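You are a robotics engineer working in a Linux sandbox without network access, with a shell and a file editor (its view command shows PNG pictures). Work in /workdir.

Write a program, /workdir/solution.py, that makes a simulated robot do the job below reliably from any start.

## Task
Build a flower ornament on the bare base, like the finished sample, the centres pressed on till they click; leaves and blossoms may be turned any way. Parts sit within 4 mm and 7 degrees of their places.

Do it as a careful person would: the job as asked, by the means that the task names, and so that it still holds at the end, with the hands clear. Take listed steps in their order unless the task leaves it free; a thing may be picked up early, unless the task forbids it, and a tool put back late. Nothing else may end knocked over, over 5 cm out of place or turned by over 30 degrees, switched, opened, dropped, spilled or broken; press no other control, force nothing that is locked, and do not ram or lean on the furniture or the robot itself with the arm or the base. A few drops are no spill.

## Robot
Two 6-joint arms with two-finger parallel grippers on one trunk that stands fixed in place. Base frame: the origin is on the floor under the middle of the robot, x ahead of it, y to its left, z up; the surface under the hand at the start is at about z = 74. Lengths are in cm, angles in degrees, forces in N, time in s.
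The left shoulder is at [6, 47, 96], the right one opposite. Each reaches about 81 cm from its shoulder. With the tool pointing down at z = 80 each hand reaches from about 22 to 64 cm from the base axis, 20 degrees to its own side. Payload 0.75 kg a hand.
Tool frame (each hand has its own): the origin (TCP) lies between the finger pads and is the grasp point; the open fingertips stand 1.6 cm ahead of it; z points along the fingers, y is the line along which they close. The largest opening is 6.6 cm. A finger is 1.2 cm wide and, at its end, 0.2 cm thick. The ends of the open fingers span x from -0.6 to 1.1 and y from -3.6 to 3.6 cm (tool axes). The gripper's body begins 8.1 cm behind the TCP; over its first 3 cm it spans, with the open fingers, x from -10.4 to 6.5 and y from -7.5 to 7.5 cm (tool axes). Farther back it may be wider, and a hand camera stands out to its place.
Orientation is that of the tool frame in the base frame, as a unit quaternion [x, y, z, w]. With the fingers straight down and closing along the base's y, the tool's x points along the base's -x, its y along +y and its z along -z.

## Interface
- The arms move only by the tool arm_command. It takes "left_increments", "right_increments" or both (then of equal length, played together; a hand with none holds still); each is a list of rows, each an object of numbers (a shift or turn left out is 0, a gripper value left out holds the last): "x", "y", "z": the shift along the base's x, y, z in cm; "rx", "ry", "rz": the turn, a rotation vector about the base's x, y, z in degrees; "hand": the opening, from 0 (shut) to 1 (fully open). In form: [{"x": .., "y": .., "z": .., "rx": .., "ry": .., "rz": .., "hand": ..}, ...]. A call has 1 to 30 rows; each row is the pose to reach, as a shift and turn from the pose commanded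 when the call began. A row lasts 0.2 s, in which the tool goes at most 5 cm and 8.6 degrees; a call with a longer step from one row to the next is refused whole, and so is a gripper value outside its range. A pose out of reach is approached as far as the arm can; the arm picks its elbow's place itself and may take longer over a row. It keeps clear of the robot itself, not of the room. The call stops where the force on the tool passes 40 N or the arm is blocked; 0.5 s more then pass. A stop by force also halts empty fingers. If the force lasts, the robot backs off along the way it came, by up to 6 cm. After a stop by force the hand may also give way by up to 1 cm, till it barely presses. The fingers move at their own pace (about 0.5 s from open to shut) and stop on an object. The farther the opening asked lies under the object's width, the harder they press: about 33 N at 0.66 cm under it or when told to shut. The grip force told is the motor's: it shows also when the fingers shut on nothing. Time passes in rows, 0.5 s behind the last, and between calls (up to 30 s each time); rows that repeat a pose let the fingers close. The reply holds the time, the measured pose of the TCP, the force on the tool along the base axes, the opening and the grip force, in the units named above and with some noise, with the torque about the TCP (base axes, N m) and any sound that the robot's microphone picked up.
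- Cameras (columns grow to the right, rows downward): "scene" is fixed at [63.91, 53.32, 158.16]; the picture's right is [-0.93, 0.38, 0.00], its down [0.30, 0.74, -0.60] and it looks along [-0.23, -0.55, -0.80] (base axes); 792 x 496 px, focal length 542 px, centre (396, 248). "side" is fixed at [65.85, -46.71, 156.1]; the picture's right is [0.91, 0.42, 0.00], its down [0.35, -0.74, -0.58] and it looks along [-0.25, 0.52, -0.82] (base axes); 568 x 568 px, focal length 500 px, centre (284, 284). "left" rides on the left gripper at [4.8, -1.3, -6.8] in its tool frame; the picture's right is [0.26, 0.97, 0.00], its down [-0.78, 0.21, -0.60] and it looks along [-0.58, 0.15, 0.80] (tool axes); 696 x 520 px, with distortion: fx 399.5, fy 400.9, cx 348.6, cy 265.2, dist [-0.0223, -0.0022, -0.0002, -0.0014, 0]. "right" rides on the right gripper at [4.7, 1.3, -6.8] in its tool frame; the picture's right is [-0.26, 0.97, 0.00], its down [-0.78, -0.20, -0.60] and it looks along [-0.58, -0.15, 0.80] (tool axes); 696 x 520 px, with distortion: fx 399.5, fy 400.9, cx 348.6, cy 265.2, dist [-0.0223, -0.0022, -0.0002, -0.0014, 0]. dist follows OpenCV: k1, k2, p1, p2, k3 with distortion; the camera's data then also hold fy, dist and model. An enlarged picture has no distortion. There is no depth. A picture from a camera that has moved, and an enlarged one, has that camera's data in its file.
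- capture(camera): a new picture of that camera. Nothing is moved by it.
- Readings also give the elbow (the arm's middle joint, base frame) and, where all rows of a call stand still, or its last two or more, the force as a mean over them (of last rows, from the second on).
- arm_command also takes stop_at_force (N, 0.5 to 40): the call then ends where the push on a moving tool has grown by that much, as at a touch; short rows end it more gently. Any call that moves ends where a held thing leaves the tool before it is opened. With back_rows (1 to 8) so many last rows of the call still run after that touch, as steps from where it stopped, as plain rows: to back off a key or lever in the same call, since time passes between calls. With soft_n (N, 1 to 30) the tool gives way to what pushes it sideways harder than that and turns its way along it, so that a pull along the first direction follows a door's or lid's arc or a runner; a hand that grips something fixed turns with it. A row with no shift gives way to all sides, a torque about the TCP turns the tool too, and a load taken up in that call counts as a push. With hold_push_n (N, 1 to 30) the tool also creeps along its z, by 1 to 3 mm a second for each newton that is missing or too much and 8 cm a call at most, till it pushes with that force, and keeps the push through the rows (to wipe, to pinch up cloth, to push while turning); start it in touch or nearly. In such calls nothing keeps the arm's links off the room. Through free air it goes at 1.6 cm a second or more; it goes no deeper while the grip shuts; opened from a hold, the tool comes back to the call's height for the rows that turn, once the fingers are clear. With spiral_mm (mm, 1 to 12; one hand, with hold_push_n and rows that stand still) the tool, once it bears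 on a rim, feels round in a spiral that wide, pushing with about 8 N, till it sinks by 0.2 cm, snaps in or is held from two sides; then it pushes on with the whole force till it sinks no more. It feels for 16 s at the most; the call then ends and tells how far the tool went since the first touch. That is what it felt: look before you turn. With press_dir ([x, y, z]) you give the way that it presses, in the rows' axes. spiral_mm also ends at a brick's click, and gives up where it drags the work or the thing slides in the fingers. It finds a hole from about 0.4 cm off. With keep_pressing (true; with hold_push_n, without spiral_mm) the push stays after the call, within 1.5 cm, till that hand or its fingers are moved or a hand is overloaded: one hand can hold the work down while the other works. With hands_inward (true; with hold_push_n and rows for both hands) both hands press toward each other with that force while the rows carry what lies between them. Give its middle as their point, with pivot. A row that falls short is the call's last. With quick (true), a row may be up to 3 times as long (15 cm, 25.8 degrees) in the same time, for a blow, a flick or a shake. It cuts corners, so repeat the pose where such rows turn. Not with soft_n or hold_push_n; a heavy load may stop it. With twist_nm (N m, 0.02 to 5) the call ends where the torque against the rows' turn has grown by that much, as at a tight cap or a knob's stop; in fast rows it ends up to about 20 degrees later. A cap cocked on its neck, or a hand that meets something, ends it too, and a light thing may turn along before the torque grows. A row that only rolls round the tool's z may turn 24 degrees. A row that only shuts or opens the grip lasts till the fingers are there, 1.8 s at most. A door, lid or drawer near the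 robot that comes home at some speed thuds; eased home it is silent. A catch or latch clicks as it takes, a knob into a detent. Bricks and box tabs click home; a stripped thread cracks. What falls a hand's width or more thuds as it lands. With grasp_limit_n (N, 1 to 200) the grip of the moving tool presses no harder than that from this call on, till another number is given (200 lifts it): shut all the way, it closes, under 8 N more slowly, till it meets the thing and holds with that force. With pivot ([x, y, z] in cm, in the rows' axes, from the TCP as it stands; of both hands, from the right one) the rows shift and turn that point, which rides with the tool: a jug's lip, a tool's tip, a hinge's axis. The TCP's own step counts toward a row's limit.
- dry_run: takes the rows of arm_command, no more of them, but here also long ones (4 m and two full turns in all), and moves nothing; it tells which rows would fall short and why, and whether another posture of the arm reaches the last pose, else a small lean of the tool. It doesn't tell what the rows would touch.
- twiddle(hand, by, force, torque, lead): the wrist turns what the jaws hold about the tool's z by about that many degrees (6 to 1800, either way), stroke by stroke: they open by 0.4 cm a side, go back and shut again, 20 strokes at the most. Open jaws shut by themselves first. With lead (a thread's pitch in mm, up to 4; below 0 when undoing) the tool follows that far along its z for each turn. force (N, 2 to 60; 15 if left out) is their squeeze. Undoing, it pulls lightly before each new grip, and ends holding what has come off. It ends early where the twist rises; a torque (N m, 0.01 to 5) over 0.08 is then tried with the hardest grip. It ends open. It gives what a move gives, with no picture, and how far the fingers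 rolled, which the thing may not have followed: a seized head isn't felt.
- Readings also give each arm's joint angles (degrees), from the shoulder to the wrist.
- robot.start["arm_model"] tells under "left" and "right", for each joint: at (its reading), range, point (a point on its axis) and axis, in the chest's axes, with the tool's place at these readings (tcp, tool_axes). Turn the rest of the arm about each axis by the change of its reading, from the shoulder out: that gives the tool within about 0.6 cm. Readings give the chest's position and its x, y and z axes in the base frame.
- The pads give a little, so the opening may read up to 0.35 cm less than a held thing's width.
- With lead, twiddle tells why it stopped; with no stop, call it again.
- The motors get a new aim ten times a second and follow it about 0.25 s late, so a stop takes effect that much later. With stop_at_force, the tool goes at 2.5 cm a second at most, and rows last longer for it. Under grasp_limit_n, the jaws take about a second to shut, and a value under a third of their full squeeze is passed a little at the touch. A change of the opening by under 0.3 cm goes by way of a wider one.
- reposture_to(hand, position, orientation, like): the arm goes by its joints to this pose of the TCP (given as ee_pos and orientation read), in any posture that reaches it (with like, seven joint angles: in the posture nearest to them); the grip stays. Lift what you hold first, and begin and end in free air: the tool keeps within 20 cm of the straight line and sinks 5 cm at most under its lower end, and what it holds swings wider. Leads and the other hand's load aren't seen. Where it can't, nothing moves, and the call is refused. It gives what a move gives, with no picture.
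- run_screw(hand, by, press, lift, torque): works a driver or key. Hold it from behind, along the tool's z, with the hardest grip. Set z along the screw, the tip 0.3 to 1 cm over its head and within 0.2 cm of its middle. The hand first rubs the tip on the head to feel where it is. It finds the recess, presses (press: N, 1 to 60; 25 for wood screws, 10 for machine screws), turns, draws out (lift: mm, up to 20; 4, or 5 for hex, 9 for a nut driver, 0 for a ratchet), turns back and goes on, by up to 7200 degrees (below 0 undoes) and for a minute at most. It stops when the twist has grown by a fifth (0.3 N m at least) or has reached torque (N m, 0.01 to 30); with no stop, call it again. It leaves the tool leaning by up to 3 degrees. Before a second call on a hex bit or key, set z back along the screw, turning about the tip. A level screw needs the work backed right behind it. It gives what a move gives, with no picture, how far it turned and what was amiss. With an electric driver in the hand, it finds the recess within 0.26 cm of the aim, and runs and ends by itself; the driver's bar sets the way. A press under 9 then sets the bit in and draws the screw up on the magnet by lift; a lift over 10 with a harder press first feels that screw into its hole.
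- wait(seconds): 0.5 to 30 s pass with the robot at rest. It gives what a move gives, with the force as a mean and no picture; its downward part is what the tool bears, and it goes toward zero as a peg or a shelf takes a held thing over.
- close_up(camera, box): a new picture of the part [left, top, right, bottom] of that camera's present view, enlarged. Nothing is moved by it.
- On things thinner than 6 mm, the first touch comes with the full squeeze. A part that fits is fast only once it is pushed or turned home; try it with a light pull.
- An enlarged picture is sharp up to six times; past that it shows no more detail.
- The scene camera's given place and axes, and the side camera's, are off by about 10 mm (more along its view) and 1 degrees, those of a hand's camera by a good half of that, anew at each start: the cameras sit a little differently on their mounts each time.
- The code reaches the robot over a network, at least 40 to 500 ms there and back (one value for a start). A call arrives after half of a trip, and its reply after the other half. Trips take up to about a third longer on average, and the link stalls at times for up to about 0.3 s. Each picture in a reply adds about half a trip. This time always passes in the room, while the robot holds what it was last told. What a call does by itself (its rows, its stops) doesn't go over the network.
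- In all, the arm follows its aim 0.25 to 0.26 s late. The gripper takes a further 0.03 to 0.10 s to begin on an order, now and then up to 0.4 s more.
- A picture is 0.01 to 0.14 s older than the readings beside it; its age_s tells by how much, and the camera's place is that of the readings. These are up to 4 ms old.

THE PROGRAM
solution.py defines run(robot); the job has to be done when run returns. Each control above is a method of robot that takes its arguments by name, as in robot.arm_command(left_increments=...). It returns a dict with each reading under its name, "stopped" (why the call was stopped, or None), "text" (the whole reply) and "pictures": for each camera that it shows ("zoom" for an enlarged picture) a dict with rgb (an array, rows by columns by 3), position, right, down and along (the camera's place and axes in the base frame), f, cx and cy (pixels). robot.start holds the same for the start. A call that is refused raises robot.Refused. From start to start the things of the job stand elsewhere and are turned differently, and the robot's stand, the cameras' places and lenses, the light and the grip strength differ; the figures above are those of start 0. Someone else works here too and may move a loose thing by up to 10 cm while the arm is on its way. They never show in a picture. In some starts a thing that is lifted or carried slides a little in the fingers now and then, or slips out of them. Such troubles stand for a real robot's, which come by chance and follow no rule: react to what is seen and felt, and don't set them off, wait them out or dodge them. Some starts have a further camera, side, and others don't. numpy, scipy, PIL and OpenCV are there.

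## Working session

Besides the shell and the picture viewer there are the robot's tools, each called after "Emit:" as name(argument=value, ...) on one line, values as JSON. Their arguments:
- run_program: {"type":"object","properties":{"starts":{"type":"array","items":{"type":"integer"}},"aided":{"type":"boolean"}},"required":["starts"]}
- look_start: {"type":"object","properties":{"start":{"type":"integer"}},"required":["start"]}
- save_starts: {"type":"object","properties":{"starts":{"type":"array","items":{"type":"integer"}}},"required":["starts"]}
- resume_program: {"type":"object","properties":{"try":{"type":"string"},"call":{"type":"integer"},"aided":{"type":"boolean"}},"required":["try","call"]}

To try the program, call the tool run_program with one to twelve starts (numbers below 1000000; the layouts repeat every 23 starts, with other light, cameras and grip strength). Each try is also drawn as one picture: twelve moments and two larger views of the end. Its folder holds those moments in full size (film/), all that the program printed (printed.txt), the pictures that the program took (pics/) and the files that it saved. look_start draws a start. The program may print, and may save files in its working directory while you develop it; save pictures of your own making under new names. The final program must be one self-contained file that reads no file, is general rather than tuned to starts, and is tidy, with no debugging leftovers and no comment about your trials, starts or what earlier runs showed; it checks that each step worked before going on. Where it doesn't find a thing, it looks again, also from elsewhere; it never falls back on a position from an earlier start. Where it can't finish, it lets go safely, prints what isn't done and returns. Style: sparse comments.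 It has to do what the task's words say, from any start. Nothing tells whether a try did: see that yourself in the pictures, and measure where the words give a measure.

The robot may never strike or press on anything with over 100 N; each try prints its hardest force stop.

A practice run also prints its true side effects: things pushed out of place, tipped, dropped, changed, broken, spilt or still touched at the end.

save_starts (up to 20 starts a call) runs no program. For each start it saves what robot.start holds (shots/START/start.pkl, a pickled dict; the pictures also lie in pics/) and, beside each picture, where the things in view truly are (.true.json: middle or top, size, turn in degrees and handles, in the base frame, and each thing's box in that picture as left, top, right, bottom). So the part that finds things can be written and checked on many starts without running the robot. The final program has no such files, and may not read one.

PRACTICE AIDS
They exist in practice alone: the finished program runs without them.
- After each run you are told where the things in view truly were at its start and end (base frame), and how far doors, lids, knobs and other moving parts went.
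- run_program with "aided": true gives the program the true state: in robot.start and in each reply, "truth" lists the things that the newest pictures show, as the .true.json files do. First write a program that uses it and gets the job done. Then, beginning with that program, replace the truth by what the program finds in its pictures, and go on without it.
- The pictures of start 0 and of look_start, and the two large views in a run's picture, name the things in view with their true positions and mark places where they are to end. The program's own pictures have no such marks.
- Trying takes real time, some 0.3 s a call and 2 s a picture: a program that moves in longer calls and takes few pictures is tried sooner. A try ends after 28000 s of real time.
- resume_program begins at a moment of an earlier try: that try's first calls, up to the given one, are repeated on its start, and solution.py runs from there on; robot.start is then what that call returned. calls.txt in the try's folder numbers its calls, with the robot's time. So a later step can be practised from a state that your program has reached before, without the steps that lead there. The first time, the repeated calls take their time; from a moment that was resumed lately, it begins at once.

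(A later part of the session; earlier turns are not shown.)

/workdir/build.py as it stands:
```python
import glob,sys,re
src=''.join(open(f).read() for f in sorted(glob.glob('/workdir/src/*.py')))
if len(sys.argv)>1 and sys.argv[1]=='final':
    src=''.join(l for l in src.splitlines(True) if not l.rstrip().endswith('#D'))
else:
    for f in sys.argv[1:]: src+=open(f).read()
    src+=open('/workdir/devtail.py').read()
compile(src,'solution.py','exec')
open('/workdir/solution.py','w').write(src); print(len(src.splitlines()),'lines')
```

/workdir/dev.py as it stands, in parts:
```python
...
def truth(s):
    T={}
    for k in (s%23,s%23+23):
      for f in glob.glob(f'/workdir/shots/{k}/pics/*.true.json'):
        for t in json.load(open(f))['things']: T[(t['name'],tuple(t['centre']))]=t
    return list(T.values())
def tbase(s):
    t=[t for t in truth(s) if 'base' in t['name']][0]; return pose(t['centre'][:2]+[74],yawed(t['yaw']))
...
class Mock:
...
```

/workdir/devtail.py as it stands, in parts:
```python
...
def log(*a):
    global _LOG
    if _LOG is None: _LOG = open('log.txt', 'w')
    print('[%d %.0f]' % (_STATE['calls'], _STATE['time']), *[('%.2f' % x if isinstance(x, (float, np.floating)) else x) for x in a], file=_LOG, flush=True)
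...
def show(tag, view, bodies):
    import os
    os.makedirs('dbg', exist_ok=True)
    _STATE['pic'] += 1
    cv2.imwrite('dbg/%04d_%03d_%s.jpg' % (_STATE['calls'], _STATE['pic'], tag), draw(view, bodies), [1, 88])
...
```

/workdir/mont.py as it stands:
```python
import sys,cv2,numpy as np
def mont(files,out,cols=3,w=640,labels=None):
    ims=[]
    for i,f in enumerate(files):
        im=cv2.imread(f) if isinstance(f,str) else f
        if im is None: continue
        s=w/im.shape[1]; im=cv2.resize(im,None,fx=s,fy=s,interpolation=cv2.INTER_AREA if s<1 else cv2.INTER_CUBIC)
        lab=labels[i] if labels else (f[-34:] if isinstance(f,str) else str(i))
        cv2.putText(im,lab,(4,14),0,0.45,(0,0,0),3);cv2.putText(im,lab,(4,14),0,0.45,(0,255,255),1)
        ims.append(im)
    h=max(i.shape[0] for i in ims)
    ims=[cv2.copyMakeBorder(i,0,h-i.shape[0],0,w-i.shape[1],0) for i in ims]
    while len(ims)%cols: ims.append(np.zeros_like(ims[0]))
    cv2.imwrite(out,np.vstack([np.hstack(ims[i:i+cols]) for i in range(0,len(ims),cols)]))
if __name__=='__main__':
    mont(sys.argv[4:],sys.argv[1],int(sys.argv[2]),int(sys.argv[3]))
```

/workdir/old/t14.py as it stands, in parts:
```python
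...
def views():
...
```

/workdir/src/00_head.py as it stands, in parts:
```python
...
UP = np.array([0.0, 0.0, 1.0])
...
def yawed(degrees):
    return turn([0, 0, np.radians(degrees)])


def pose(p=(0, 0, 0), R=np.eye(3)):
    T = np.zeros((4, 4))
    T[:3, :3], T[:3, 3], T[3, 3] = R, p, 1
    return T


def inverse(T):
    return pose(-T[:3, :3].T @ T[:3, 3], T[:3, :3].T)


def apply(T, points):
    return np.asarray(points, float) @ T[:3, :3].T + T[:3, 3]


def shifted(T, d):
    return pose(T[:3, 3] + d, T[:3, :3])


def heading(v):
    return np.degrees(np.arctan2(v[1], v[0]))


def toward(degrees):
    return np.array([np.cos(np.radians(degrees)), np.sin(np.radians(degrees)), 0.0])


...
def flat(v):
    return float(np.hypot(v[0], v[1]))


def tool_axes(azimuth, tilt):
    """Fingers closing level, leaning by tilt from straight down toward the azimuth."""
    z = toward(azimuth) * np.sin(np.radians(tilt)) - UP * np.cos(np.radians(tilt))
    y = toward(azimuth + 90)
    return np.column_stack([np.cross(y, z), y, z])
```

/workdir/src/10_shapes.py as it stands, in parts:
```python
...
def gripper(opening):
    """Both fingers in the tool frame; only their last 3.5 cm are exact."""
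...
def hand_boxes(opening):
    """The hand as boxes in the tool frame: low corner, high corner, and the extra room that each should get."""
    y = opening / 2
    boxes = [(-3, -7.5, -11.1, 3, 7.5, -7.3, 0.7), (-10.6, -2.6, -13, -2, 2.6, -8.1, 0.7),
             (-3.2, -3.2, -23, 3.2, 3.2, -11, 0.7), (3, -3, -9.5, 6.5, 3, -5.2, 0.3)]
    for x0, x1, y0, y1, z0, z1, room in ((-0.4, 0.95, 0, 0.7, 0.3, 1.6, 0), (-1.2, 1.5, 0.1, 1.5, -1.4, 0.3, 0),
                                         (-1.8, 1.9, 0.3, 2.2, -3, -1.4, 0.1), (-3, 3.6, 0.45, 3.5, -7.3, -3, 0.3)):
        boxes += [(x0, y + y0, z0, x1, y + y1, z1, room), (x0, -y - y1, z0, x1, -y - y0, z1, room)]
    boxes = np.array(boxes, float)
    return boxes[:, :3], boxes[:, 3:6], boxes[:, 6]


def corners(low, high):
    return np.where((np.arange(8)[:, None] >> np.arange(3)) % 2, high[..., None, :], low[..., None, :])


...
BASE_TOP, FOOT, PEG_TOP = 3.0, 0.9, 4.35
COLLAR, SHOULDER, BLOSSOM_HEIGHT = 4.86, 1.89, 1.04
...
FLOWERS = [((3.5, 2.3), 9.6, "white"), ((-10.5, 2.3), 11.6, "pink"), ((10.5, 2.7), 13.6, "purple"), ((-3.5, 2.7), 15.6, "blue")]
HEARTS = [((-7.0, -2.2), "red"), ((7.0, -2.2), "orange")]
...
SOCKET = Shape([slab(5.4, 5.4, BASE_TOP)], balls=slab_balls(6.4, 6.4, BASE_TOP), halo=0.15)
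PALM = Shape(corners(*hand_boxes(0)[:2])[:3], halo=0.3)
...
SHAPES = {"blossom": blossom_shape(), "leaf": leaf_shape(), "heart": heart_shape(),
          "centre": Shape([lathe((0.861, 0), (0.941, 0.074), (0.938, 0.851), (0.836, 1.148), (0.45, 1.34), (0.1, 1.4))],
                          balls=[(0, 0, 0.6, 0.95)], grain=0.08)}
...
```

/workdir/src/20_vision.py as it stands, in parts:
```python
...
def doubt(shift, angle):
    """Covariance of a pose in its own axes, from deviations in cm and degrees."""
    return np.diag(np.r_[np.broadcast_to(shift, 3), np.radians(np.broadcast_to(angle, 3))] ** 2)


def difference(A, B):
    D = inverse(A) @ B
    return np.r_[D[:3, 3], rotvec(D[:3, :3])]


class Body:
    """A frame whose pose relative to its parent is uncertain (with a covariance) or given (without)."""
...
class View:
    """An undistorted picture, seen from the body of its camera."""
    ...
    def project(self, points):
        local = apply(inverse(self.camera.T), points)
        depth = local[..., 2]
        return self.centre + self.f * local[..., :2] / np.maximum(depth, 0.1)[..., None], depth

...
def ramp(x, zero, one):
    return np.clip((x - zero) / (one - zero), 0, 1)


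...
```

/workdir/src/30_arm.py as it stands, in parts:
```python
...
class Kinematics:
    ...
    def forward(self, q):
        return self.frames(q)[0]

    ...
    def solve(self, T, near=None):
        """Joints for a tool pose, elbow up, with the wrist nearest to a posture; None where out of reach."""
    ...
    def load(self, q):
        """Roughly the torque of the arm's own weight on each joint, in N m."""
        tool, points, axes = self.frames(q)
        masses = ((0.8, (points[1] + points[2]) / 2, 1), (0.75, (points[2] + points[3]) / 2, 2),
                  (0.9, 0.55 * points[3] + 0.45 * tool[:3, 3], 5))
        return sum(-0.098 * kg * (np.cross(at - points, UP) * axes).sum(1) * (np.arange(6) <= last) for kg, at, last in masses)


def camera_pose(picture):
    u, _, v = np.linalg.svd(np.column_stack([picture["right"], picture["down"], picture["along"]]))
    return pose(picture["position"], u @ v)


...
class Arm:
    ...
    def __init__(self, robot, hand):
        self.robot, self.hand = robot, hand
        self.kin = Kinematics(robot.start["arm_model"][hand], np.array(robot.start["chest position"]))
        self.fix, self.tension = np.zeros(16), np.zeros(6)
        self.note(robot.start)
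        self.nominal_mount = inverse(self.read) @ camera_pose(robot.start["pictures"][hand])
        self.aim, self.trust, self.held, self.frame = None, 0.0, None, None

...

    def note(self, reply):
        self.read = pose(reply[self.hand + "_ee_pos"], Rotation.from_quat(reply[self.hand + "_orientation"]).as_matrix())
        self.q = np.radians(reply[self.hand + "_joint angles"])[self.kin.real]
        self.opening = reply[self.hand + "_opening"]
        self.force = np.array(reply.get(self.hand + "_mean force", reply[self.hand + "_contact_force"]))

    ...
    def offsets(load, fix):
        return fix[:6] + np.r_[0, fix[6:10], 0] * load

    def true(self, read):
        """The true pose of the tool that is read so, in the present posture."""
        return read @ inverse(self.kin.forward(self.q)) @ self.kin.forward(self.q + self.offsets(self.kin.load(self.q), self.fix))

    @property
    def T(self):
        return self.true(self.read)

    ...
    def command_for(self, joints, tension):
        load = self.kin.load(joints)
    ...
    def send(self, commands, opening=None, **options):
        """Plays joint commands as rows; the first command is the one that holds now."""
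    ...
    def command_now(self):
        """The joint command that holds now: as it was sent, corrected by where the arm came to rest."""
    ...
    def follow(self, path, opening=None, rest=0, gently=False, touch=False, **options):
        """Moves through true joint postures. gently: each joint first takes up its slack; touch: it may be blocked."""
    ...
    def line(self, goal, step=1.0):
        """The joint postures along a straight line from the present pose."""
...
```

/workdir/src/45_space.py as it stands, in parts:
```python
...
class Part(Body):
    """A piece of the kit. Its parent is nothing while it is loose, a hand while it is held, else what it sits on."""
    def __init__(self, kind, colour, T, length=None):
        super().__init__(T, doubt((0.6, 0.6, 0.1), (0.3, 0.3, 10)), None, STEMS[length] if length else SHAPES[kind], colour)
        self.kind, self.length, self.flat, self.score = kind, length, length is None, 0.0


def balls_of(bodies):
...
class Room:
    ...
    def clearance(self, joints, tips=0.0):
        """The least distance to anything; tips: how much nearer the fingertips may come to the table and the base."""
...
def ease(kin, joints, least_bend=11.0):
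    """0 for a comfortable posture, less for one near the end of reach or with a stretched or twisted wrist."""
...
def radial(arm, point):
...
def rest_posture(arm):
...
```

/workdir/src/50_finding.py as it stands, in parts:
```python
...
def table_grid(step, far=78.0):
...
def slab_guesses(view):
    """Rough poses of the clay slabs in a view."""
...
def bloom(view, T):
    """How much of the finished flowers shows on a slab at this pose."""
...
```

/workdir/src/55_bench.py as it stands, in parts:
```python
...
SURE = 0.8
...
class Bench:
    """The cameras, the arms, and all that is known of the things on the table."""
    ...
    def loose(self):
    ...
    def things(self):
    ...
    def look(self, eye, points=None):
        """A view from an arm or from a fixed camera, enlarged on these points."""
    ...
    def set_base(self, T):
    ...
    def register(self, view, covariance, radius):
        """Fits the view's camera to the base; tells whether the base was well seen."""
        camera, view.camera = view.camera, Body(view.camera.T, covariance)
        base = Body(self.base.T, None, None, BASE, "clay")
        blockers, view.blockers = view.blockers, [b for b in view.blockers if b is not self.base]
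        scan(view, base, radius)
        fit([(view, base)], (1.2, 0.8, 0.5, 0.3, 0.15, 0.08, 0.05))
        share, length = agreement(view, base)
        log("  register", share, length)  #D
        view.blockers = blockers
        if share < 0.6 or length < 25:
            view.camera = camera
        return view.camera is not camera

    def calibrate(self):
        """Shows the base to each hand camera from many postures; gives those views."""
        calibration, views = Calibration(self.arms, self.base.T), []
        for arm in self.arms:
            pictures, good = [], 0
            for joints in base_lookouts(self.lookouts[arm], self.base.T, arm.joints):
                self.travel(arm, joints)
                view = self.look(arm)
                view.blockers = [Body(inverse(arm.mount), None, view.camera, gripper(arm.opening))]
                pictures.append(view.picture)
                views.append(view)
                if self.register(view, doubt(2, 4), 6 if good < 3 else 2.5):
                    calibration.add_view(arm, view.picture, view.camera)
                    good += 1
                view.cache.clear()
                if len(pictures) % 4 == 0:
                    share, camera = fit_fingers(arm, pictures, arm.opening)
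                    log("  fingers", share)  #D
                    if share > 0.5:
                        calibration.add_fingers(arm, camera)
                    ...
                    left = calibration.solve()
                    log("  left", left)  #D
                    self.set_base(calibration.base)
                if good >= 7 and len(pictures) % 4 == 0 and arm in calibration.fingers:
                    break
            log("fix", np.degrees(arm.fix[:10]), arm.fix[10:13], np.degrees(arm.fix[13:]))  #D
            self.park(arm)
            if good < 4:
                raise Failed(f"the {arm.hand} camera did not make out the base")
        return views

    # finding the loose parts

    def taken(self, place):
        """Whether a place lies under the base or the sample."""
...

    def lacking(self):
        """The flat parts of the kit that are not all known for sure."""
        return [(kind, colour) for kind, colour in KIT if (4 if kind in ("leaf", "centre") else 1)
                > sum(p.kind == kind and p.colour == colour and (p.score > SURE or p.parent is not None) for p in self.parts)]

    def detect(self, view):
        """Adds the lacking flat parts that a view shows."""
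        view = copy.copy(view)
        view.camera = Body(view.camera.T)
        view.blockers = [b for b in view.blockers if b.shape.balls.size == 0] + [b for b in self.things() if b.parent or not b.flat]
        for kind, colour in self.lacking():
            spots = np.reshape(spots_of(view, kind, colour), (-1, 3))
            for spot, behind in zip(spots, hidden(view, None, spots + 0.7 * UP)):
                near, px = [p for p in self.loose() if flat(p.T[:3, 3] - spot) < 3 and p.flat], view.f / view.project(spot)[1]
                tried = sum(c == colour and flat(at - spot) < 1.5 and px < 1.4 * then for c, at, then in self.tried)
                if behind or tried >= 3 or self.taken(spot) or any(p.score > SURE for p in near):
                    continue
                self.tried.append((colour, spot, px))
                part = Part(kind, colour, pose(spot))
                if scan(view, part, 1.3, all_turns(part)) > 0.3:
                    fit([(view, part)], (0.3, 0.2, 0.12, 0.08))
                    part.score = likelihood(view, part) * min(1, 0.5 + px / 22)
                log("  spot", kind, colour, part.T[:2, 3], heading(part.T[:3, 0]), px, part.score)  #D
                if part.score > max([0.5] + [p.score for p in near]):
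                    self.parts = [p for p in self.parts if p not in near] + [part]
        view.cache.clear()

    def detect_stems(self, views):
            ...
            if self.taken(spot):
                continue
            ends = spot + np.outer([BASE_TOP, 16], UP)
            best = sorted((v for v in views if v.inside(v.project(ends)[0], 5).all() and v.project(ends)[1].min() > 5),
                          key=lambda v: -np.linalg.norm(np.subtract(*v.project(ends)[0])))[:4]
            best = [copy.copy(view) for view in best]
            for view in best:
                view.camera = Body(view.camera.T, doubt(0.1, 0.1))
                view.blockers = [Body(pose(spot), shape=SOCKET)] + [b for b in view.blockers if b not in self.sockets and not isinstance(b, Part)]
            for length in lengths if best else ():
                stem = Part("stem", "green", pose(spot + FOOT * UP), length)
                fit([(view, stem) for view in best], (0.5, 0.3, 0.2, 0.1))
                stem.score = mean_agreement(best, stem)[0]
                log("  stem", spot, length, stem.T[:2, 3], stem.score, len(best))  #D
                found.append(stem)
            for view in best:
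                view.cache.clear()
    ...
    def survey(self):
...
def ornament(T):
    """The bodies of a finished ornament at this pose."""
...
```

```bash
cd /workdir; python3 - <<'E'
s=open('src/55_bench.py').read()
s=s.replace('''                near, px = [p for p in self.loose() if flat(p.T[:3, 3] - spot) < 3 and p.flat], view.f / view.project(spot)[1]
''','''                px = view.f / view.project(spot)[1]
''')
s=s.replace("self.taken(spot) or any(p.score > SURE for p in near):","self.taken(spot) or any(p.score > SURE for p in self.lying_at(spot)):")
s=s.replace('''                if part.score > max([0.5] + [p.score for p in near]):
''','''                near = self.lying_at(part.T[:3, 3])
                if part.score > max([0.5] + [p.score for p in near]):
''')
s=s.replace('''    def lacking(self):''','''    def lying_at(self, place):
        return [p for p in self.loose() if p.flat and flat(p.T[:3, 3] - place) < 1.6 + 0.5 * p.shape.radius]

    def lacking(self):''')
s=s.replace('''                views.append(view)
                if self.register''','''                views.append((view, arm, arm.read, arm.q))
                if self.register''')
s=s.replace('''did not make out the base")
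        return views
''','''did not make out the base")
        for view, arm, read, q in views:
            frame = Body(arm.true(read, q))
            view.camera, view.blockers = Body(arm.mount, None, frame), [Body(np.eye(4), None, frame, gripper(arm.opening))]
        return [view for view, *_ in views]
''')
s=s.replace('''                view.blockers = [Body(inverse(arm.mount), None, view.camera, gripper(arm.opening))]
''','')
s=s.replace('''        blockers, view.blockers = view.blockers, [b for b in view.blockers if b is not self.base]
''','''        blockers, view.blockers = view.blockers, [b for b in view.blockers if b is not self.base]
        if camera.parent:
            view.blockers = [Body(inverse(camera.local), None, view.camera, b.shape) for b in blockers if b.parent is camera.parent]
''')
s=s.replace("view.blockers = [Body(pose(spot), shape=SOCKET)] + [b for b in view.blockers if b not in self.sockets and not isinstance(b, Part)]",
 "view.blockers = [Body(pose(spot), shape=SOCKET), self.base] + [b for b in view.blockers if b.shape.balls.size == 0]")
open('src/55_bench.py','w').write(s)

s=open('src/30_arm.py').read()
s=s.replace('''    def true(self, read):
        """The true pose of the tool that is read so, in the present posture."""
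        return read @ inverse(self.kin.forward(self.q)) @ self.kin.forward(self.q + self.offsets(self.kin.load(self.q), self.fix))
''','''    def true(self, read, q):
        """The true pose of the tool, from the readings of its pose and of the joints."""
        return read @ inverse(self.kin.forward(q)) @ self.kin.forward(q + self.offsets(self.kin.load(q), self.fix))
''')
s=s.replace("return self.true(self.read)","return self.true(self.read, self.q)")
old=s[s.index("        self.aim, self.trust, self.held, self.frame"):s.index("    def note(self, reply):")]
s=s.replace(old,'''        self.aim, self.trust, self.held = None, 0.0, None
        self.anchor = self.frame = None

    def bodies(self):
        """Fingers and palm as they stand. Their frame hangs on an anchor, which takes up the arm's error hereabouts."""
        T = self.T
        if self.anchor is None or np.linalg.norm(difference(self.anchor.prior, T) * [1, 1, 1, 30, 30, 30]) > 14:
            self.anchor, self.frame = Body(T, doubt(0.25, 0.4)), None
        local = inverse(self.anchor.prior) @ T
        if self.frame is None or np.abs(self.frame.prior - local).max() > 0.02:
            self.frame = Body(local, doubt(0.02, 0.08), self.anchor)
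        if self.held:
            self.held.parent = self.frame
        return [Body(np.eye(4), None, self.frame, gripper(self.opening), "dark"), Body(np.eye(4), None, self.frame, PALM)]

    @property
    def bias(self):
        """Takes the tool's pose by the readings to that by the latest pictures."""
        return self.frame.T @ inverse(self.anchor.prior @ self.frame.prior)

''')
open('src/30_arm.py','w').write(s)

s=open('src/10_shapes.py').read()
s=s.replace("(3, -3, -9.5, 6.5, 3, -5.2, 0.3)]","(3, -3, -9.5, 6.5, 3, -6.2, 0.1)]")
open('src/10_shapes.py','w').write(s)
s=open('src/45_space.py').read()
s=s.replace("self.kind, self.length, self.flat, self.score = kind, length, length is None, 0.0","self.kind, self.length, self.flat, self.score, self.seat = kind, length, length is None, 0.0, None")
open('src/45_space.py','w').write(s)
E
cat > src/60_planning.py <<'E'


# ---------------------------------------------------------------- choosing how to hold and to place

PAD = np.array([0.55, 0, 1.35])
FINGER_ENDS = np.array([(0.92, 0, 1.66), (-0.08, 0, 1.66)])
NEVER = -50.0


class Seat:
    """A place for a part: its pose on the base, on a stem's seat or on the table, and how far it slides on."""

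    def __init__(self, kind, colour, on, local, travel, length=None):
        self.kind, self.colour, self.on, self.local, self.travel, self.length = kind, colour, on, local, travel, length
        self.part, self.turns = None, kind != "heart" and on is not None

    @property
    def host(self):
        return self.on.part if isinstance(self.on, Seat) else self.on

    @property
    def T(self):
        return self.local if self.on is None else (self.host or self.on).T @ self.local

    def __str__(self):
        flower = self.on if isinstance(self.on, Seat) else self
        return f"the {self.colour} heart" if self.kind == "heart" else f"the {self.kind} of the {flower.length} cm stem"


def seats_on(base):
    seats = [Seat("heart", colour, base, pose([*peg, BASE_TOP]), PEG_TOP - BASE_TOP) for peg, colour in HEARTS]
    for hole, length, colour in FLOWERS:
        stem = Seat("stem", "green", base, pose([*hole, FOOT]), BASE_TOP - FOOT, length)
        seats += [stem, Seat("leaf", "green", stem, pose([0, 0, length - COLLAR]), COLLAR),
                  Seat("blossom", colour, stem, pose([0, 0, length - SHOULDER]), SHOULDER),
                  Seat("centre", "yellow", stem, pose([0, 0, length - SHOULDER + BLOSSOM_HEIGHT]), SHOULDER - BLOSSOM_HEIGHT)]
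    return seats


def holds(part):
    """Ways to take hold: the direction of approach in the part's frame, where along it the pads touch, and a merit."""
    if part.kind == "blossom":
        return [(36 * k, 0.57 * (-1) ** k, 0.0) for k in range(10)]
    if part.kind == "leaf":
        return [(end + off, 0.0, -(off / 35) ** 2) for end in (0, 180) for off in (0, 15, -15, 28, -28, 38, -38)]
    if part.kind == "heart":
        ways = ((90, 0.64, 10), (-90, -0.64, 10), (42, -0.39, 14), (138, -0.39, 14), (-138, 0.39, 14), (-42, 0.39, 14))
        return [(along + k * play, at, -0.8 * abs(k)) for along, at, play in ways for k in (0, 1, -1)]
    return [(along, 0.0, 0.0) for along in range(0, 360, 12)]


def tilts(part):
    """How the fingers may lean, each with its merit."""
    if part.length:
        return [(tilt, -((tilt - 40) / 45) ** 2) for tilt in (15, 27, 38, 47, 55, 63, 72, 82)]
    return [(tilt, -((tilt - 24) / 24) ** 2) for tilt in (0, 10, 19, 27, 34, 40, 45, 50)]


def grasp(part, hold, tilt):
    """The tool's pose in the part's frame, and the width between the fingers."""
    along, at, _ = hold
    R = tool_axes(along, tilt)
    if part.length:
        return pose((part.length - 3.7) * UP - R @ PAD, R), 1.17
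    across = np.vstack(part.shape.pieces) @ R[:, 1]
    place = at * toward(along) + (across.max() + across.min()) / 2 * R[:, 1] - R @ PAD
    place[2] = (0.3 if part.kind == "centre" else 0.16) - (FINGER_ENDS @ R[2]).min()
    return pose(place, R), float(np.ptp(across))


def opening_for(width):
    return min(6.6, width + 2.0)


def merit(room, T, near=None):
    """How good a pose is to work in: 0 at best, under NEVER where it will not do."""
    joints = room.arm.kin.solve(T, near)
    comfort = ease(room.arm.kin, joints)
    if comfort < NEVER:
        return comfort
    gap = room.clearance(joints, 1.2)
    return -99.0 if gap < 0.15 else comfort - 2.5 * ramp(gap, 1.3, 0.15) ** 2


def lookout_over(room, T):
    """A posture back from a grasp, from which the hand camera shows the part."""
    along = toward(heading(T[:3, 1]) - 90)
    slope = np.degrees(np.arctan2(-T[2, 2], T[:3, 2] @ along)) - 36
    for more, far in ((22, 7.5), (36, 7.5), (10, 7.5), (48, 7.5), (30, 5.0), (55, 5.0)):
        rise = np.radians(slope + more)
        joints = room.arm.kin.solve(shifted(T, far * (np.sin(rise) * UP - np.cos(rise) * along)), room.arm.kin.solve(T))
        if ease(room.arm.kin, joints, 0) > NEVER and room.clearance(joints) > 0.8:
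            return joints


class Planner:
    """Weighs the ways in which one part can be taken to its seat."""

    def __init__(self, bench, part, seat):
        self.bench, self.part, self.seat = bench, part, seat
        self.rooms, self.grasps = {}, {}

    def grasp(self, hold, tilt):
        if (hold, tilt) not in self.grasps:
            self.grasps[hold, tilt] = grasp(self.part, hold, tilt)
        return self.grasps[hold, tilt]

    def room(self, arm, width, seat=None):
        key = (arm, round(width, 1), seat)
        if key not in self.rooms:
            self.rooms[key] = self.bench.room(arm, opening_for(width), [self.part] + own_bodies(self.bench, seat), alone=True)
        return self.rooms[key]

    def taking(self, arm, hold, tilt, T):
        inside, width = self.grasp(hold, tilt)
        room = self.room(arm, width)
        value = merit(room, T @ inside)
        if value > NEVER:
            value = min(value, merit(room, shifted(T @ inside, 3 * UP)))
        return value if value > NEVER and lookout_over(room, T @ inside) is not None else -99.0

    def putting(self, arm, hold, tilt, seat):
        inside, width = self.grasp(hold, tilt)
        return placement(self.room(arm, width, seat), inside, seat)[0]

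    def takings(self):
        """For each arm and tilt, the best few holds on the part where it is."""
        for arm, (tilt, liking) in itertools.product(self.bench.arms, tilts(self.part)):
            found = [(self.taking(arm, hold, tilt, self.part.T) + hold[2] + liking, hold) for hold in holds(self.part)]
            for value, hold in sorted(found, reverse=True)[:6 if self.part.kind == "heart" else 1]:
                if value > NEVER:
                    yield value, arm, hold, tilt

    def best(self):
        """The merit, arm, hold and tilt of the best way, and where it puts the part: on its seat, or down on the way."""
        takings = sorted(self.takings(), key=lambda way: -way[0])
        ways = [(value + self.putting(arm, hold, tilt, self.seat), arm, hold, tilt, self.seat) for value, arm, hold, tilt in takings]
        if max([way[0] for way in ways], default=-99) < -3.2:
            ways += self.relays(takings[:10])
        return max([way for way in ways if way[0] > NEVER], key=lambda way: way[0], default=None)

    def relays(self, takings):
        last = [(self.putting(arm, hold, tilt, self.seat) + hold[2] + liking, arm, hold, tilt) for arm in self.bench.arms
                for tilt, liking in tilts(self.part) for hold in holds(self.part)[:1 if self.seat.turns else None]]
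        last = sorted((way for way in last if way[0] > NEVER), key=lambda way: -way[0])[:4]
        for stop in self.stops() if last else ():
            there = max([(value + self.putting(arm, hold, tilt, stop), arm, hold, tilt) for value, arm, hold, tilt in takings],
                        key=lambda way: way[0], default=[-99])
            if there[0] > NEVER:
                on = max(value + self.taking(arm, other, tilt, stop.T) + (other[2] if self.seat.turns else 0) for value, arm, hold, tilt in last
                         for other in (holds(self.part) if self.seat.turns else [hold]))
                yield (0.6 * (there[0] + on) - 2.2 if on > NEVER else -99, *there[1:], stop)

    def stops(self):
        """Places to put the part down on the way: empty holes for a stem, free spots on the table for the others."""
        bench, part = self.bench, self.part
        if part.length:
            stems = [p.T[:3, 3] for p in bench.parts if p.length]
            stops = [Seat("stem", "green", bench.base, pose([*hole, FOOT]), BASE_TOP - FOOT, part.length) for hole, n, _ in FLOWERS if n != part.length]
            return [stop for stop in stops if min(flat(stop.T[:3, 3] - at) for at in stems) > 2]
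        balls = balls_of([body for body in bench.things() if body is not part])
        grid = table_grid(1.0).reshape(-1, 3)
        grid = grid[(grid[:, 0] > 22) & (grid[:, 0] < 58) & (np.abs(grid[:, 1]) < 25)]
        gap = np.array([(np.linalg.norm(balls[:, :2] - spot[:2], axis=1) - balls[:, 3]).min() for spot in grid]) - part.shape.radius
        worth = np.where(gap > 1, np.minimum(gap, 3.5) - 0.1 * np.linalg.norm((grid[:, :2] - [30, 0]) * [0.7, 1], axis=1), -99)
        spots = []
        while len(spots) < 6 and worth.max() > NEVER:
            spots.append(grid[np.argmax(worth)])
            worth[np.linalg.norm(grid - spots[-1], axis=1) < 7] = -99
        turns = {"heart": range(0, 360, 20), "leaf": range(0, 180, 15), "blossom": (0, 12, 24), "centre": (0,)}[part.kind]
        stops = [Seat(part.kind, part.colour, None, pose(spot, yawed(yaw)), 0.0) for spot in spots for yaw in turns]
        for stop in stops:
            stop.turns = part.kind == "centre"
        return stops


def own_bodies(bench, seat):
    """What the fingers straddle or just clear, by design, when they work at a seat."""
    if seat is None or seat.on is None:
        return []
    if seat.kind == "heart":
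        return [min(bench.pegs, key=lambda peg: flat(peg.T[:3, 3] - seat.T[:3, 3]))]
    return [p for p in bench.parts if p is seat.host or (p.parent is seat.host and seat.host is not bench.base and seat.host)]


def placement(room, inside, seat):
    """The merit of the best turn for a part on its seat, and that turn; inside is the tool's pose in the part's frame."""
    T, best = seat.T, (-99.0, 0.0)
    natural = radial(room.arm, T[:3, 3]) + 90 - heading((T @ inside)[:3, 1])
    for yaw in natural + np.arange(-72, 73, 9) if seat.turns else (0.0,):
        tool = T @ pose(R=yawed(yaw)) @ inside
        value = merit(room, tool)
        if value > best[0]:
            near = room.arm.kin.solve(tool)
            value = min([value] + [merit(room, shifted(tool, up * UP), near) for up in (seat.travel / 2 + 0.5, seat.travel + 2)])
            best = max(best, (value, yaw))
    return best
E
cat > t3.py <<'E'
from dev import *
import time
def fake(s):
    b=Bench(Mock(s)); b.set_base(tbase(s)); n={'shortest':9.6,'short':11.6,'tall':13.6,'tallest':15.6}
    for a in b.arms:
        q=rest_posture(a); a.q=q; a.read=a.kin.forward(q)
    for t in truth(s):
        w=t['name'].split(); T=pose(t['centre'][:2]+[74],yawed(t['yaw']))
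        if 'stem' in w:
            b.parts.append(Part('stem','green',shifted(T,FOOT*UP),n[w[0]])); b.sockets.append(Body(T,shape=SOCKET))
        for k in SHAPES:
            if k in w: b.parts.append(Part(k,{'leaf':'green','centre':'yellow'}.get(k,w[0]),T))
    p=b.lenses['scene']; v=View(p,Body(camera_pose(p)),b.gain['scene'])
    G=[max((G,G@pose(R=yawed(180))),key=lambda G:bloom(v,G)) for G in slab_guesses(v)]; G=[g for g in G if g[0,3]>62 and abs(g[1,3])<30]
    if G: b.sample=ornament(G[0])
    return b
if __name__=='__main__':
  for s in map(int,sys.argv[1:]):
    b=fake(s); t=time.time(); out=[]
    for seat in seats_on(b.base):
        tag=''
        for leg in range(3):
            P=[p for p in b.parts if p.seat is None and (p.kind,p.colour,p.length)==(seat.kind,seat.colour,seat.length)]
            if not P: tag='?'; break
            W=[(Planner(b,p,seat).best(),p) for p in P]; W=[w for w in W if w[0]]
            if not W: tag+='NONE(%s)'%P[0].T[:2,3].round(); break
            (val,arm,hold,tilt,to),p=max(W,key=lambda w:w[0][0])
            pl=Planner(b,p,to); ins,w=pl.grasp(hold,tilt); yaw=placement(pl.room(arm,w,to),ins,to)[1]
            tag+='%s%d:%.1f%s'%(arm.hand[0].upper(),tilt,val,'' if to is seat else '>')
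            p.parent=to.host; p.local=to.local@pose(R=yawed(yaw))
            if to is seat: p.seat=seat; seat.part=p; break
        if seat.part is None:
            if P: b.parts.remove(P[0])
            p=Part(seat.kind,seat.colour,seat.local,seat.length); p.parent=seat.host; p.seat=seat; seat.part=p; b.parts.append(p)
        out.append(seat.kind[0]+' '+tag)
    print(s,'%.0fs'%(time.time()-t),' | '.join(out),flush=True)
E
(python3 t3.py 0 1 2 3 4 5 6 7 8 9 10 11 > /tmp/a.txt 2>&1 & python3 t3.py 12 13 14 15 16 17 18 19 20 21 22 > /tmp/b.txt 2>&1; wait); cat /tmp/a.txt /tmp/b.txt
```

```text
0 10s h R34:-0.5 | h R19:-0.0 | s L63:-1.0 | l R27:-0.2 | b R27:-0.0 | c R34:-0.2 | s L38:-0.1 | l L19:-0.3 | b L27:-0.0 | c ? | s L38:-2.9>R38:-0.5 | l L34:-2.8>R27:-0.0 | b R27:-0.0 | c ? | s L38:-0.1 | l NONE([63. 10.]) | b L34:-0.4 | c ?
1 5s h L19:-0.4 | h R27:-0.1 | s L63:-0.8 | l L34:-0.2 | b R40:-1.0 | c L34:-0.2 | s L27:-0.1 | l L27:-0.1 | b L27:-0.0 | c ? | s L47:-0.3 | l L45:-1.8 | b R27:-0.2 | c ? | s L38:-0.0 | l NONE([64. 10.]) | b L27:-0.0 | c ?
2 9s h R27:-0.0 | h R19:-0.0 | s R63:-0.7 | l R19:-0.0 | b R27:-0.0 | c L45:-1.0 | s R38:-0.0 | l R45:-0.9 | b NONE([57.  5.]) | c ? | s L27:-2.6>R27:-0.1 | l L40:-3.2>R27:-0.0 | b R27:-0.0 | c ? | s L38:-0.0 | l NONE([58. -6.]) | b R27:-0.1 | c ?
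3 11s h R45:-1.5 | h R27:-0.1 | s R63:-1.1 | l R27:-0.1 | b R27:-0.1 | c R27:-0.0 | s L47:-0.2 | l L45:-1.5 | b L45:-1.6 | c ? | s R72:-1.1 | l R19:-0.0 | b R19:-0.0 | c ? | s R47:-0.1 | l R45:-1.1 | b R45:-1.0 | c ?
4 9s h L27:-0.4 | h R27:-0.0 | s L63:-1.2 | l R27:-0.1 | b NONE([66. -7.]) | c L40:-0.8 | s L38:-0.1 | l L34:-2.0 | b L27:-0.2 | c ? | s L38:-2.8>R47:-0.3 | l R19:-0.1 | b R27:-0.0 | c ? | s L38:-0.1 | l R40:-1.0 | b L34:-0.3 | c ?
5 10s h R19:-0.1 | h NONE([64. -6.]) | s R63:-0.8 | l R27:-0.0 | b R27:-0.0 | c L34:-3.2>R27:-0.0 | s R38:-0.0 | l R34:-0.6 | b L34:-0.3 | c ? | s L55:-4.5>R27:-0.1 | l R19:-0.2 | b R27:-0.0 | c ? | s R55:-0.8 | l L40:-4.6>R27:-0.2 | b R27:-0.1 | c ?
6 10s h R27:-0.4 | h R27:-3.1 | s L63:-1.3 | l R19:-0.0 | b R19:-1.4 | c R27:-0.0 | s L27:-0.1 | l L27:-0.0 | b L27:-0.0 | c ? | s L63:-3.0>R27:-0.1 | l R19:-0.2 | b R27:-0.0 | c ? | s L38:-0.0 | l L45:-2.0 | b R27:-0.1 | c ?
7 17s h R27:-0.0 | h R19:-0.0 | s R63:-0.8 | l R27:-0.0 | b R27:-0.9 | c L34:-2.6>R27:-0.0 | s R38:-0.0 | l R34:-0.8 | b R34:-0.9 | c ? | s NONE([51.  9.]) | l L34:-2.4>R27:-0.0 | b R19:-0.1 | c ? | s R47:-0.2 | l NONE([63. -6.]) | b R27:-0.0 | c ?
8 11s h R34:-2.6 | h R19:-0.0 | s R63:-0.8 | l R27:-0.0 | b R40:-0.7 | c L45:-0.9 | s R38:-0.0 | l L19:-0.2 | b L19:-0.0 | c ? | s L47:-2.6>R27:-0.1 | l R27:-0.1 | b NONE([58. -2.]) | c ? | s L38:-0.1 | l L34:-0.3 | b R27:-0.0 | c ?
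9 12s h L27:-2.1 | h R19:-0.0 | s R63:-0.8 | l R27:-0.0 | b R27:-0.0 | c L45:-1.3 | s L27:-0.1 | l L19:-0.2 | b L27:-0.0 | c ? | s L47:-2.7>R27:-0.1 | l R27:-0.0 | b R27:-0.4 | c ? | s L38:-0.1 | l L40:-1.0 | b R34:-0.2 | c ?
10 6s h R40:-1.0 | h R27:-0.0 | s L63:-0.7 | l L27:-0.0 | b R34:-0.2 | c L27:-0.0 | s L27:-0.1 | l L19:-0.2 | b L27:-0.0 | c ? | s L47:-0.3 | l R27:-0.0 | b R27:-0.0 | c ? | s L38:-0.0 | l NONE([61.  6.]) | b L27:-0.0 | c ?
11 16s h R19:-2.4>R34:-0.2 | h R27:-0.0 | s R63:-1.2 | l R34:-0.2 | b R27:-0.1 | c L27:-2.3>R34:-0.2 | s L38:-0.0 | l L34:-0.8 | b L34:-0.6 | c ? | s L63:-4.8>R47:-0.3 | l R27:-0.1 | b R40:-1.0 | c ? | s R82:-1.3 | l NONE([69. 12.]) | b R45:-1.1 | c ?
12 11s h R19:-0.1 | h R27:-2.2>L19:-0.0 | s L63:-0.4 | l L27:-0.0 | b R34:-0.3 | c L34:-0.2 | s L38:-0.0 | l R19:-0.0 | b R27:-0.1 | c ? | s L27:-0.1 | l L10:-0.4 | b L40:-1.3 | c ? | s L38:-0.0 | l R34:-0.4 | b L27:-0.0 | c ?
13 15s h R27:-0.1 | h R19:-0.0 | s R63:-0.7 | l R27:-0.0 | b R19:-0.0 | c L27:-2.2>R27:-0.0 | s R38:-0.0 | l R34:-0.5 | b R34:-0.4 | c ? | s R63:-4.2 | l R19:-0.4 | b NONE([ 63. -17.]) | c ? | s R38:-0.0 | l L34:-2.6>R27:-0.1 | b R27:-0.1 | c ?
14 6s h NONE([57. -1.]) | h L19:-0.2 | s L63:-0.4 | l R27:-0.0 | b R27:-0.0 | c L27:-0.0 | s L27:-0.1 | l L19:-0.0 | b L27:-0.0 | c ? | s L38:-0.0 | l L34:-0.5 | b R27:-0.0 | c ? | s L38:-0.1 | l L27:-2.7 | b L27:-0.0 | c ?
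15 16s h L27:-2.9>L27:-0.0 | h L19:-0.0 | s L63:-0.6 | l L27:-0.0 | b NONE([59. -6.]) | c L27:-0.1 | s L27:-0.1 | l L19:-0.0 | b L27:-0.0 | c ? | s L38:-0.1 | l R27:-0.0 | b R27:-0.0 | c ? | s L38:-0.1 | l R45:-2.1 | b L27:-0.0 | c ?
16 17s h NONE([62. -8.]) | h R19:-0.0 | s L63:-0.9 | l R27:-0.1 | b R34:-0.2 | c L40:-1.3 | s L27:-0.1 | l R19:-2.7>L27:-0.0 | b L27:-0.0 | c ? | s L47:-2.8>R47:-0.4 | l L10:-2.6>R27:-0.0 | b R40:-0.6 | c ? | s L38:-0.0 | l NONE([62.  7.]) | b L34:-0.2 | c ?
17 11s h R27:-2.2>L27:-0.0 | h NONE([61.  7.]) | s L63:-1.3 | l R27:-0.0 | b R34:-1.9 | c R34:-0.4 | s L38:-0.1 | l L19:-0.1 | b L27:-0.0 | c ? | s L47:-2.7>R38:-0.4 | l R19:-1.6 | b R19:-0.0 | c ? | s L38:-0.1 | l L34:-1.8 | b L34:-0.3 | c ?
18 11s h R19:-0.0 | h R19:-0.0 | s R63:-0.8 | l R27:-0.0 | b R27:-0.0 | c R27:-0.2 | s R38:-0.0 | l R34:-0.5 | b L27:-0.0 | c ? | s L47:-2.7>R27:-0.1 | l L10:-2.6>R27:-0.0 | b R27:-0.3 | c ? | s L38:-0.1 | l NONE([57.  1.]) | b R27:-0.1 | c ?
19 16s h R19:-0.2 | h R19:-0.0 | s R63:-0.8 | l R27:-0.0 | b R27:-0.2 | c L27:-2.2>R27:-0.0 | s R38:-0.0 | l R27:-0.5 | b R34:-0.3 | c ? | s NONE([51. 11.]) | l R19:-0.1 | b R19:-0.0 | c ? | s R47:-0.4 | l L19:-3.5>R27:-0.0 | b R27:-0.0 | c ?
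20 8s h R34:-0.8 | h R19:-0.1 | s L63:-0.9 | l R27:-0.5 | b R27:-0.0 | c L40:-0.5 | s L27:-0.1 | l L40:-2.2 | b L27:-0.0 | c ? | s L47:-2.9>R47:-0.4 | l L19:-3.7>R27:-0.0 | b R27:-0.0 | c ? | s L38:-0.1 | l NONE([66. -8.]) | b L34:-0.3 | c ?
21 7s h NONE([63. -2.]) | h R19:-0.0 | s L63:-1.3 | l R27:-0.1 | b R27:-0.2 | c R40:-0.5 | s L38:-0.1 | l L27:-0.3 | b L27:-0.0 | c ? | s L47:-2.9>R47:-0.4 | l NONE([63.  8.]) | b R27:-0.0 | c ? | s L38:-0.1 | l NONE([ 65. -11.]) | b L34:-0.3 | c ?
22 14s h R34:-2.8>R19:-0.1 | h R10:-0.3 | s R63:-0.8 | l R27:-0.0 | b R19:-0.0 | c NONE([64. -5.]) | s L38:-0.0 | l R34:-0.3 | b R34:-0.3 | c ? | s R55:-1.9 | l R27:-0.0 | b R27:-0.0 | c ? | s R38:-0.0 | l NONE([ 64. -12.]) | b R27:-0.1 | c ?
```

```bash
cd /workdir; cat > x2.py <<'E'

def run(robot):
    b=Bench(robot); b.survey()
    for p in b.parts: log('part',p.kind,p.colour,p.length,p.T[:2,3],heading(p.T[:3,0]),p.score)
    a=b.arms[0]
    for tilt in (0,-20,-35,20,35,45,55,62,70,80):
        spot=np.array([60,35,74.]) if tilt>=20 else np.array([30,33,74.])
        R=tool_axes(radial(a,spot),tilt)
        low=max(-(FINGER_ENDS@R[2]).min(), -(np.array([[6.5,0,-6.2],[6.5,0,-8.1],[-10.4,0,-8.1]])@R[2]).min())
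        q=a.kin.solve(pose(spot+(low+2)*UP,R))
        if q is None: log('no ik',tilt); continue
        a.follow([a.kin.solve(shifted(a.T,6*UP),a.joints)] if a.T[2,3]<85 else [a.joints]); a.follow([a.kin.solve(pose(spot+(low+8)*UP,R)),q],3.0,rest=2)
        c=a.command_now(); h=low+2; Z=[]
        for k in range(16):
            h-=0.6; q1=a.kin.solve(pose(spot+h*UP,R),q); ten=np.sign(q1-q)*a.BAND
            c1=a.command_for(q1,ten); a.send([c,c1,c1]); c=c1; q=q1
            T=a.T; Z.append(T[2,3]-74); t=np.degrees(np.arctan2(flat(T[:3,2]),-T[2,2]))*np.sign(tilt+.1)
            log('tilt',tilt,'cmd',h,'z',Z[-1],'t',t,'ends',(apply(T,FINGER_ENDS)[:,2]-74),'F',a.force,'roll',np.degrees(T[2,1]))
            if Z[-1]-h>0.9: break
        a.tension=ten
        v=b.look('scene',apply(a.T,corners(np.array([-8,-8,-12.]),np.array([8,8,2.])))); show('t%d'%tilt,v,[])
        a.send([c,a.command_for(a.kin.solve(pose(spot+(low+2)*UP,R),q),-ten)]); a.tension=-ten
E
python3 build.py x2.py; python3 - <<'E'
from dev import *
for s in (0,5,7):
    S=Mock(s).start; p=S['pictures']['scene']; v=View(p,Body(camera_pose(p)),np.ones(3)); im=p['rgb'][...,::-1].copy()
    for x,z,c in ((14,83.3,(0,0,255)),(17,83.3,(0,255,0)),(20,83.3,(255,0,0)),(17,74,(0,255,255))):
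        uv=v.project(np.array([(x,-50,z),(x,30,z)]))[0].astype(int); cv2.line(im,tuple(uv[0]),tuple(uv[1]),c,1)
    cv2.imwrite(f'v/s{s}.png',cv2.convertScaleAbs(im,alpha=1.5))
mont([f'v/s{s}.png' for s in (0,5,7)],'v/a.png',3,640)
E
```

```text
1680 lines
```

Emit:
run_program(starts=[0], aided=true)

```text
start 0: the program ran to its end; ended at 205 s after 139 calls; force stops 1, the hardest at 49 N; side effects: none; picture: runs/012_start0/film.png
truly, at the start (base frame, cm): bare clay base middle [51.3, -0.5, 76.2], turned -90.0 degrees; short stem middle [35.4, 20.7, 80.7], turned -100.0 degrees; clay leaf pair middle [64.7, 17.5, 74.5], turned 99.0 degrees; pink clay blossom middle [46.0, 29.6, 74.5], turned 67.0 degrees; tallest stem middle [46.0, 18.9, 82.7], turned -100.0 degrees; clay leaf pair middle [39.9, 6.6, 74.5], turned 2.0 degrees; blue clay blossom middle [38.6, -0.5, 74.5], turned -58.0 degrees; shortest stem middle [40.7, 19.8, 79.7], turned -100.0 degrees; clay leaf pair middle [54.1, -22.3, 74.5], turned 11.0 degrees; white clay blossom middle [39.4, -16.5, 74.5], turned 169.0 degrees; tall stem middle [51.3, 17.9, 81.7], turned -100.0 degrees; clay leaf pair middle [62.6, 10.1, 74.5], turned 6.0 degrees; purple clay blossom middle [28.2, -21.2, 74.5], turned -94.0 degrees; red heart bead middle [64.3, -22.2, 74.6], turned -102.0 degrees; orange heart bead middle [29.3, 4.9, 74.6], turned -147.0 degrees; flower centre middle [27.9, 15.7, 74.7], turned 5.0 degrees
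truly, at the end (base frame, cm): bare clay base middle [51.3, -0.5, 76.2], turned -90.0 degrees; short stem middle [35.4, 20.7, 80.7], turned -100.0 degrees; clay leaf pair middle [64.7, 17.5, 74.5], turned 99.0 degrees; pink clay blossom middle [46.0, 29.6, 74.5], turned 67.0 degrees; tallest stem middle [46.0, 18.9, 82.7], turned -100.0 degrees; clay leaf pair middle [39.9, 6.6, 74.5], turned 2.0 degrees; blue clay blossom middle [38.6, -0.5, 74.5], turned -58.0 degrees; shortest stem middle [40.7, 19.8, 79.7], turned -100.0 degrees; clay leaf pair middle [54.1, -22.3, 74.5], turned 11.0 degrees; white clay blossom middle [39.4, -16.5, 74.5], turned 169.0 degrees; tall stem middle [51.3, 17.9, 81.7], turned -100.0 degrees; clay leaf pair middle [62.6, 10.1, 74.5], turned 6.0 degrees; purple clay blossom middle [28.2, -21.2, 74.5], turned -94.0 degrees; red heart bead middle [64.3, -22.2, 74.6], turned -102.0 degrees; orange heart bead middle [29.3, 4.9, 74.6], turned -147.0 degrees; flower centre middle [27.9, 15.7, 74.7], turned 5.0 degrees
```

View /workdir/v/a.png

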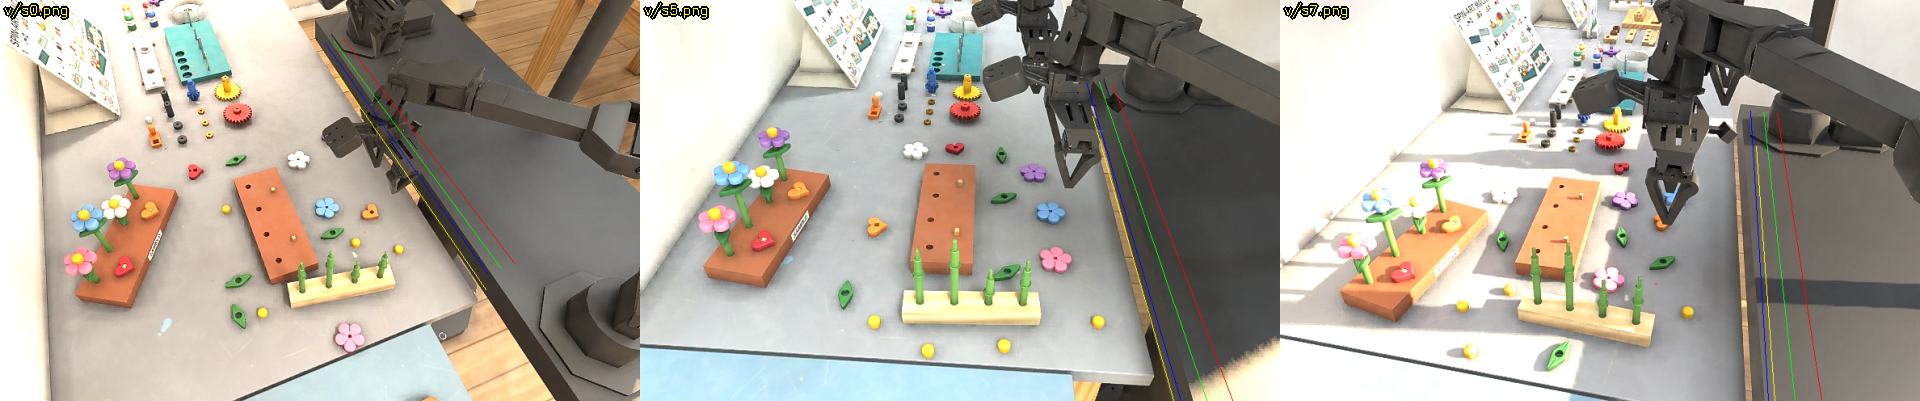

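```bash
cd /workdir; grep -E "tilt|cpu|no ik|Error" runs/012_start0/log.txt | awk '{if ($4!=p && NR>1) {print l2; print l1}; p=$4; l2=l1; l1=$0} END{print l2; print l1}' | cut -c1-150; python3 mont.py v/a.png 4 480 runs/012_start0/dbg/*.jpg
```

```text
[51 101] tilt 0 cmd 1.26 z 1.64 t 0.22 ends [-0.02 -0.02] F [-11.3   6.6  27.9] roll -0.06
[52 102] tilt 0 cmd 0.66 z 1.66 t 0.21 ends [0.01 0.  ] F [-1.7  1.2  8.4] roll -0.05
[60 112] tilt -20 cmd 1.19 z 1.61 t -20.04 ends [0.36 0.02] F [-4.1  1.9 10.8] roll 0.18
[61 113] tilt -20 cmd 0.59 z 1.59 t -20.04 ends [ 0.34 -0.  ] F [-4.7  2.8 27.2] roll 0.18
[69 122] tilt -35 cmd 1.01 z 1.46 t -34.45 ends [0.61 0.04] F [-2.3  2.4 13.5] roll 0.33
[70 123] tilt -35 cmd 0.41 z 1.44 t -34.70 ends [0.6  0.03] F [-4.3  3.2 27.3] roll 0.27
[78 134] tilt 20 cmd 1.47 z 1.92 t 20.17 ends [0.05 0.39] F [-5.5  2.3  7. ] roll 0.33
[79 135] tilt 20 cmd 0.87 z 1.89 t 20.17 ends [0.02 0.36] F [-11.2   3.3  14. ] roll 0.33
[87 144] tilt 35 cmd 1.49 z 1.95 t 35.62 ends [0.07 0.65] F [-6.3  1.7  6.6] roll 0.32
[88 145] tilt 35 cmd 0.89 z 1.93 t 36.14 ends [0.05 0.64] F [-14.3   4.1  15.2] roll 0.25
[96 154] tilt 45 cmd 1.42 z 1.88 t 45.46 ends [0.06 0.77] F [-9.5  1.1 10. ] roll -0.30
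[97 156] tilt 45 cmd 0.82 z 1.84 t 45.97 ends [0.03 0.75] F [-15.2   2.3  16.7] roll -0.27
[105 167] tilt 55 cmd 1.37 z 1.77 t 55.45 ends [0.08 0.9 ] F [-5.6  0.2  5.9] roll -0.19
[106 168] tilt 55 cmd 0.77 z 1.74 t 56.47 ends [0.06 0.89] F [-12.6   2.2  14.4] roll -0.13
[116 179] tilt 62 cmd 1.23 z 2.04 t 62.80 ends [0.47 1.36] F [-10.4   3.2  14.7] roll 0.13
[117 180] tilt 62 cmd 0.63 z 2.12 t 63.63 ends [0.56 1.46] F [-15.9   3.8  25.8] roll 0.05
[126 190] tilt 70 cmd 2.99 z 3.45 t 70.67 ends [2.04 2.98] F [-5.8  1.  10. ] roll 0.01
[127 192] tilt 70 cmd 2.39 z 3.55 t 71.51 ends [2.15 3.1 ] F [-11.5   3.3  19.4] roll -0.17
[136 202] tilt 80 cmd 4.32 z 5.17 t 81.04 ends [4.   4.99] F [-8.5  1.6 13.4] roll 0.07
[137 203] tilt 80 cmd 3.72 z 5.30 t 81.96 ends [4.16 5.15] F [-15.    3.4  23. ] roll -0.16
[137 203] tilt 80 cmd 3.72 z 5.30 t 81.96 ends [4.16 5.15] F [-15.    3.4  23. ] roll -0.16
[139 205] cpu 32.10
```

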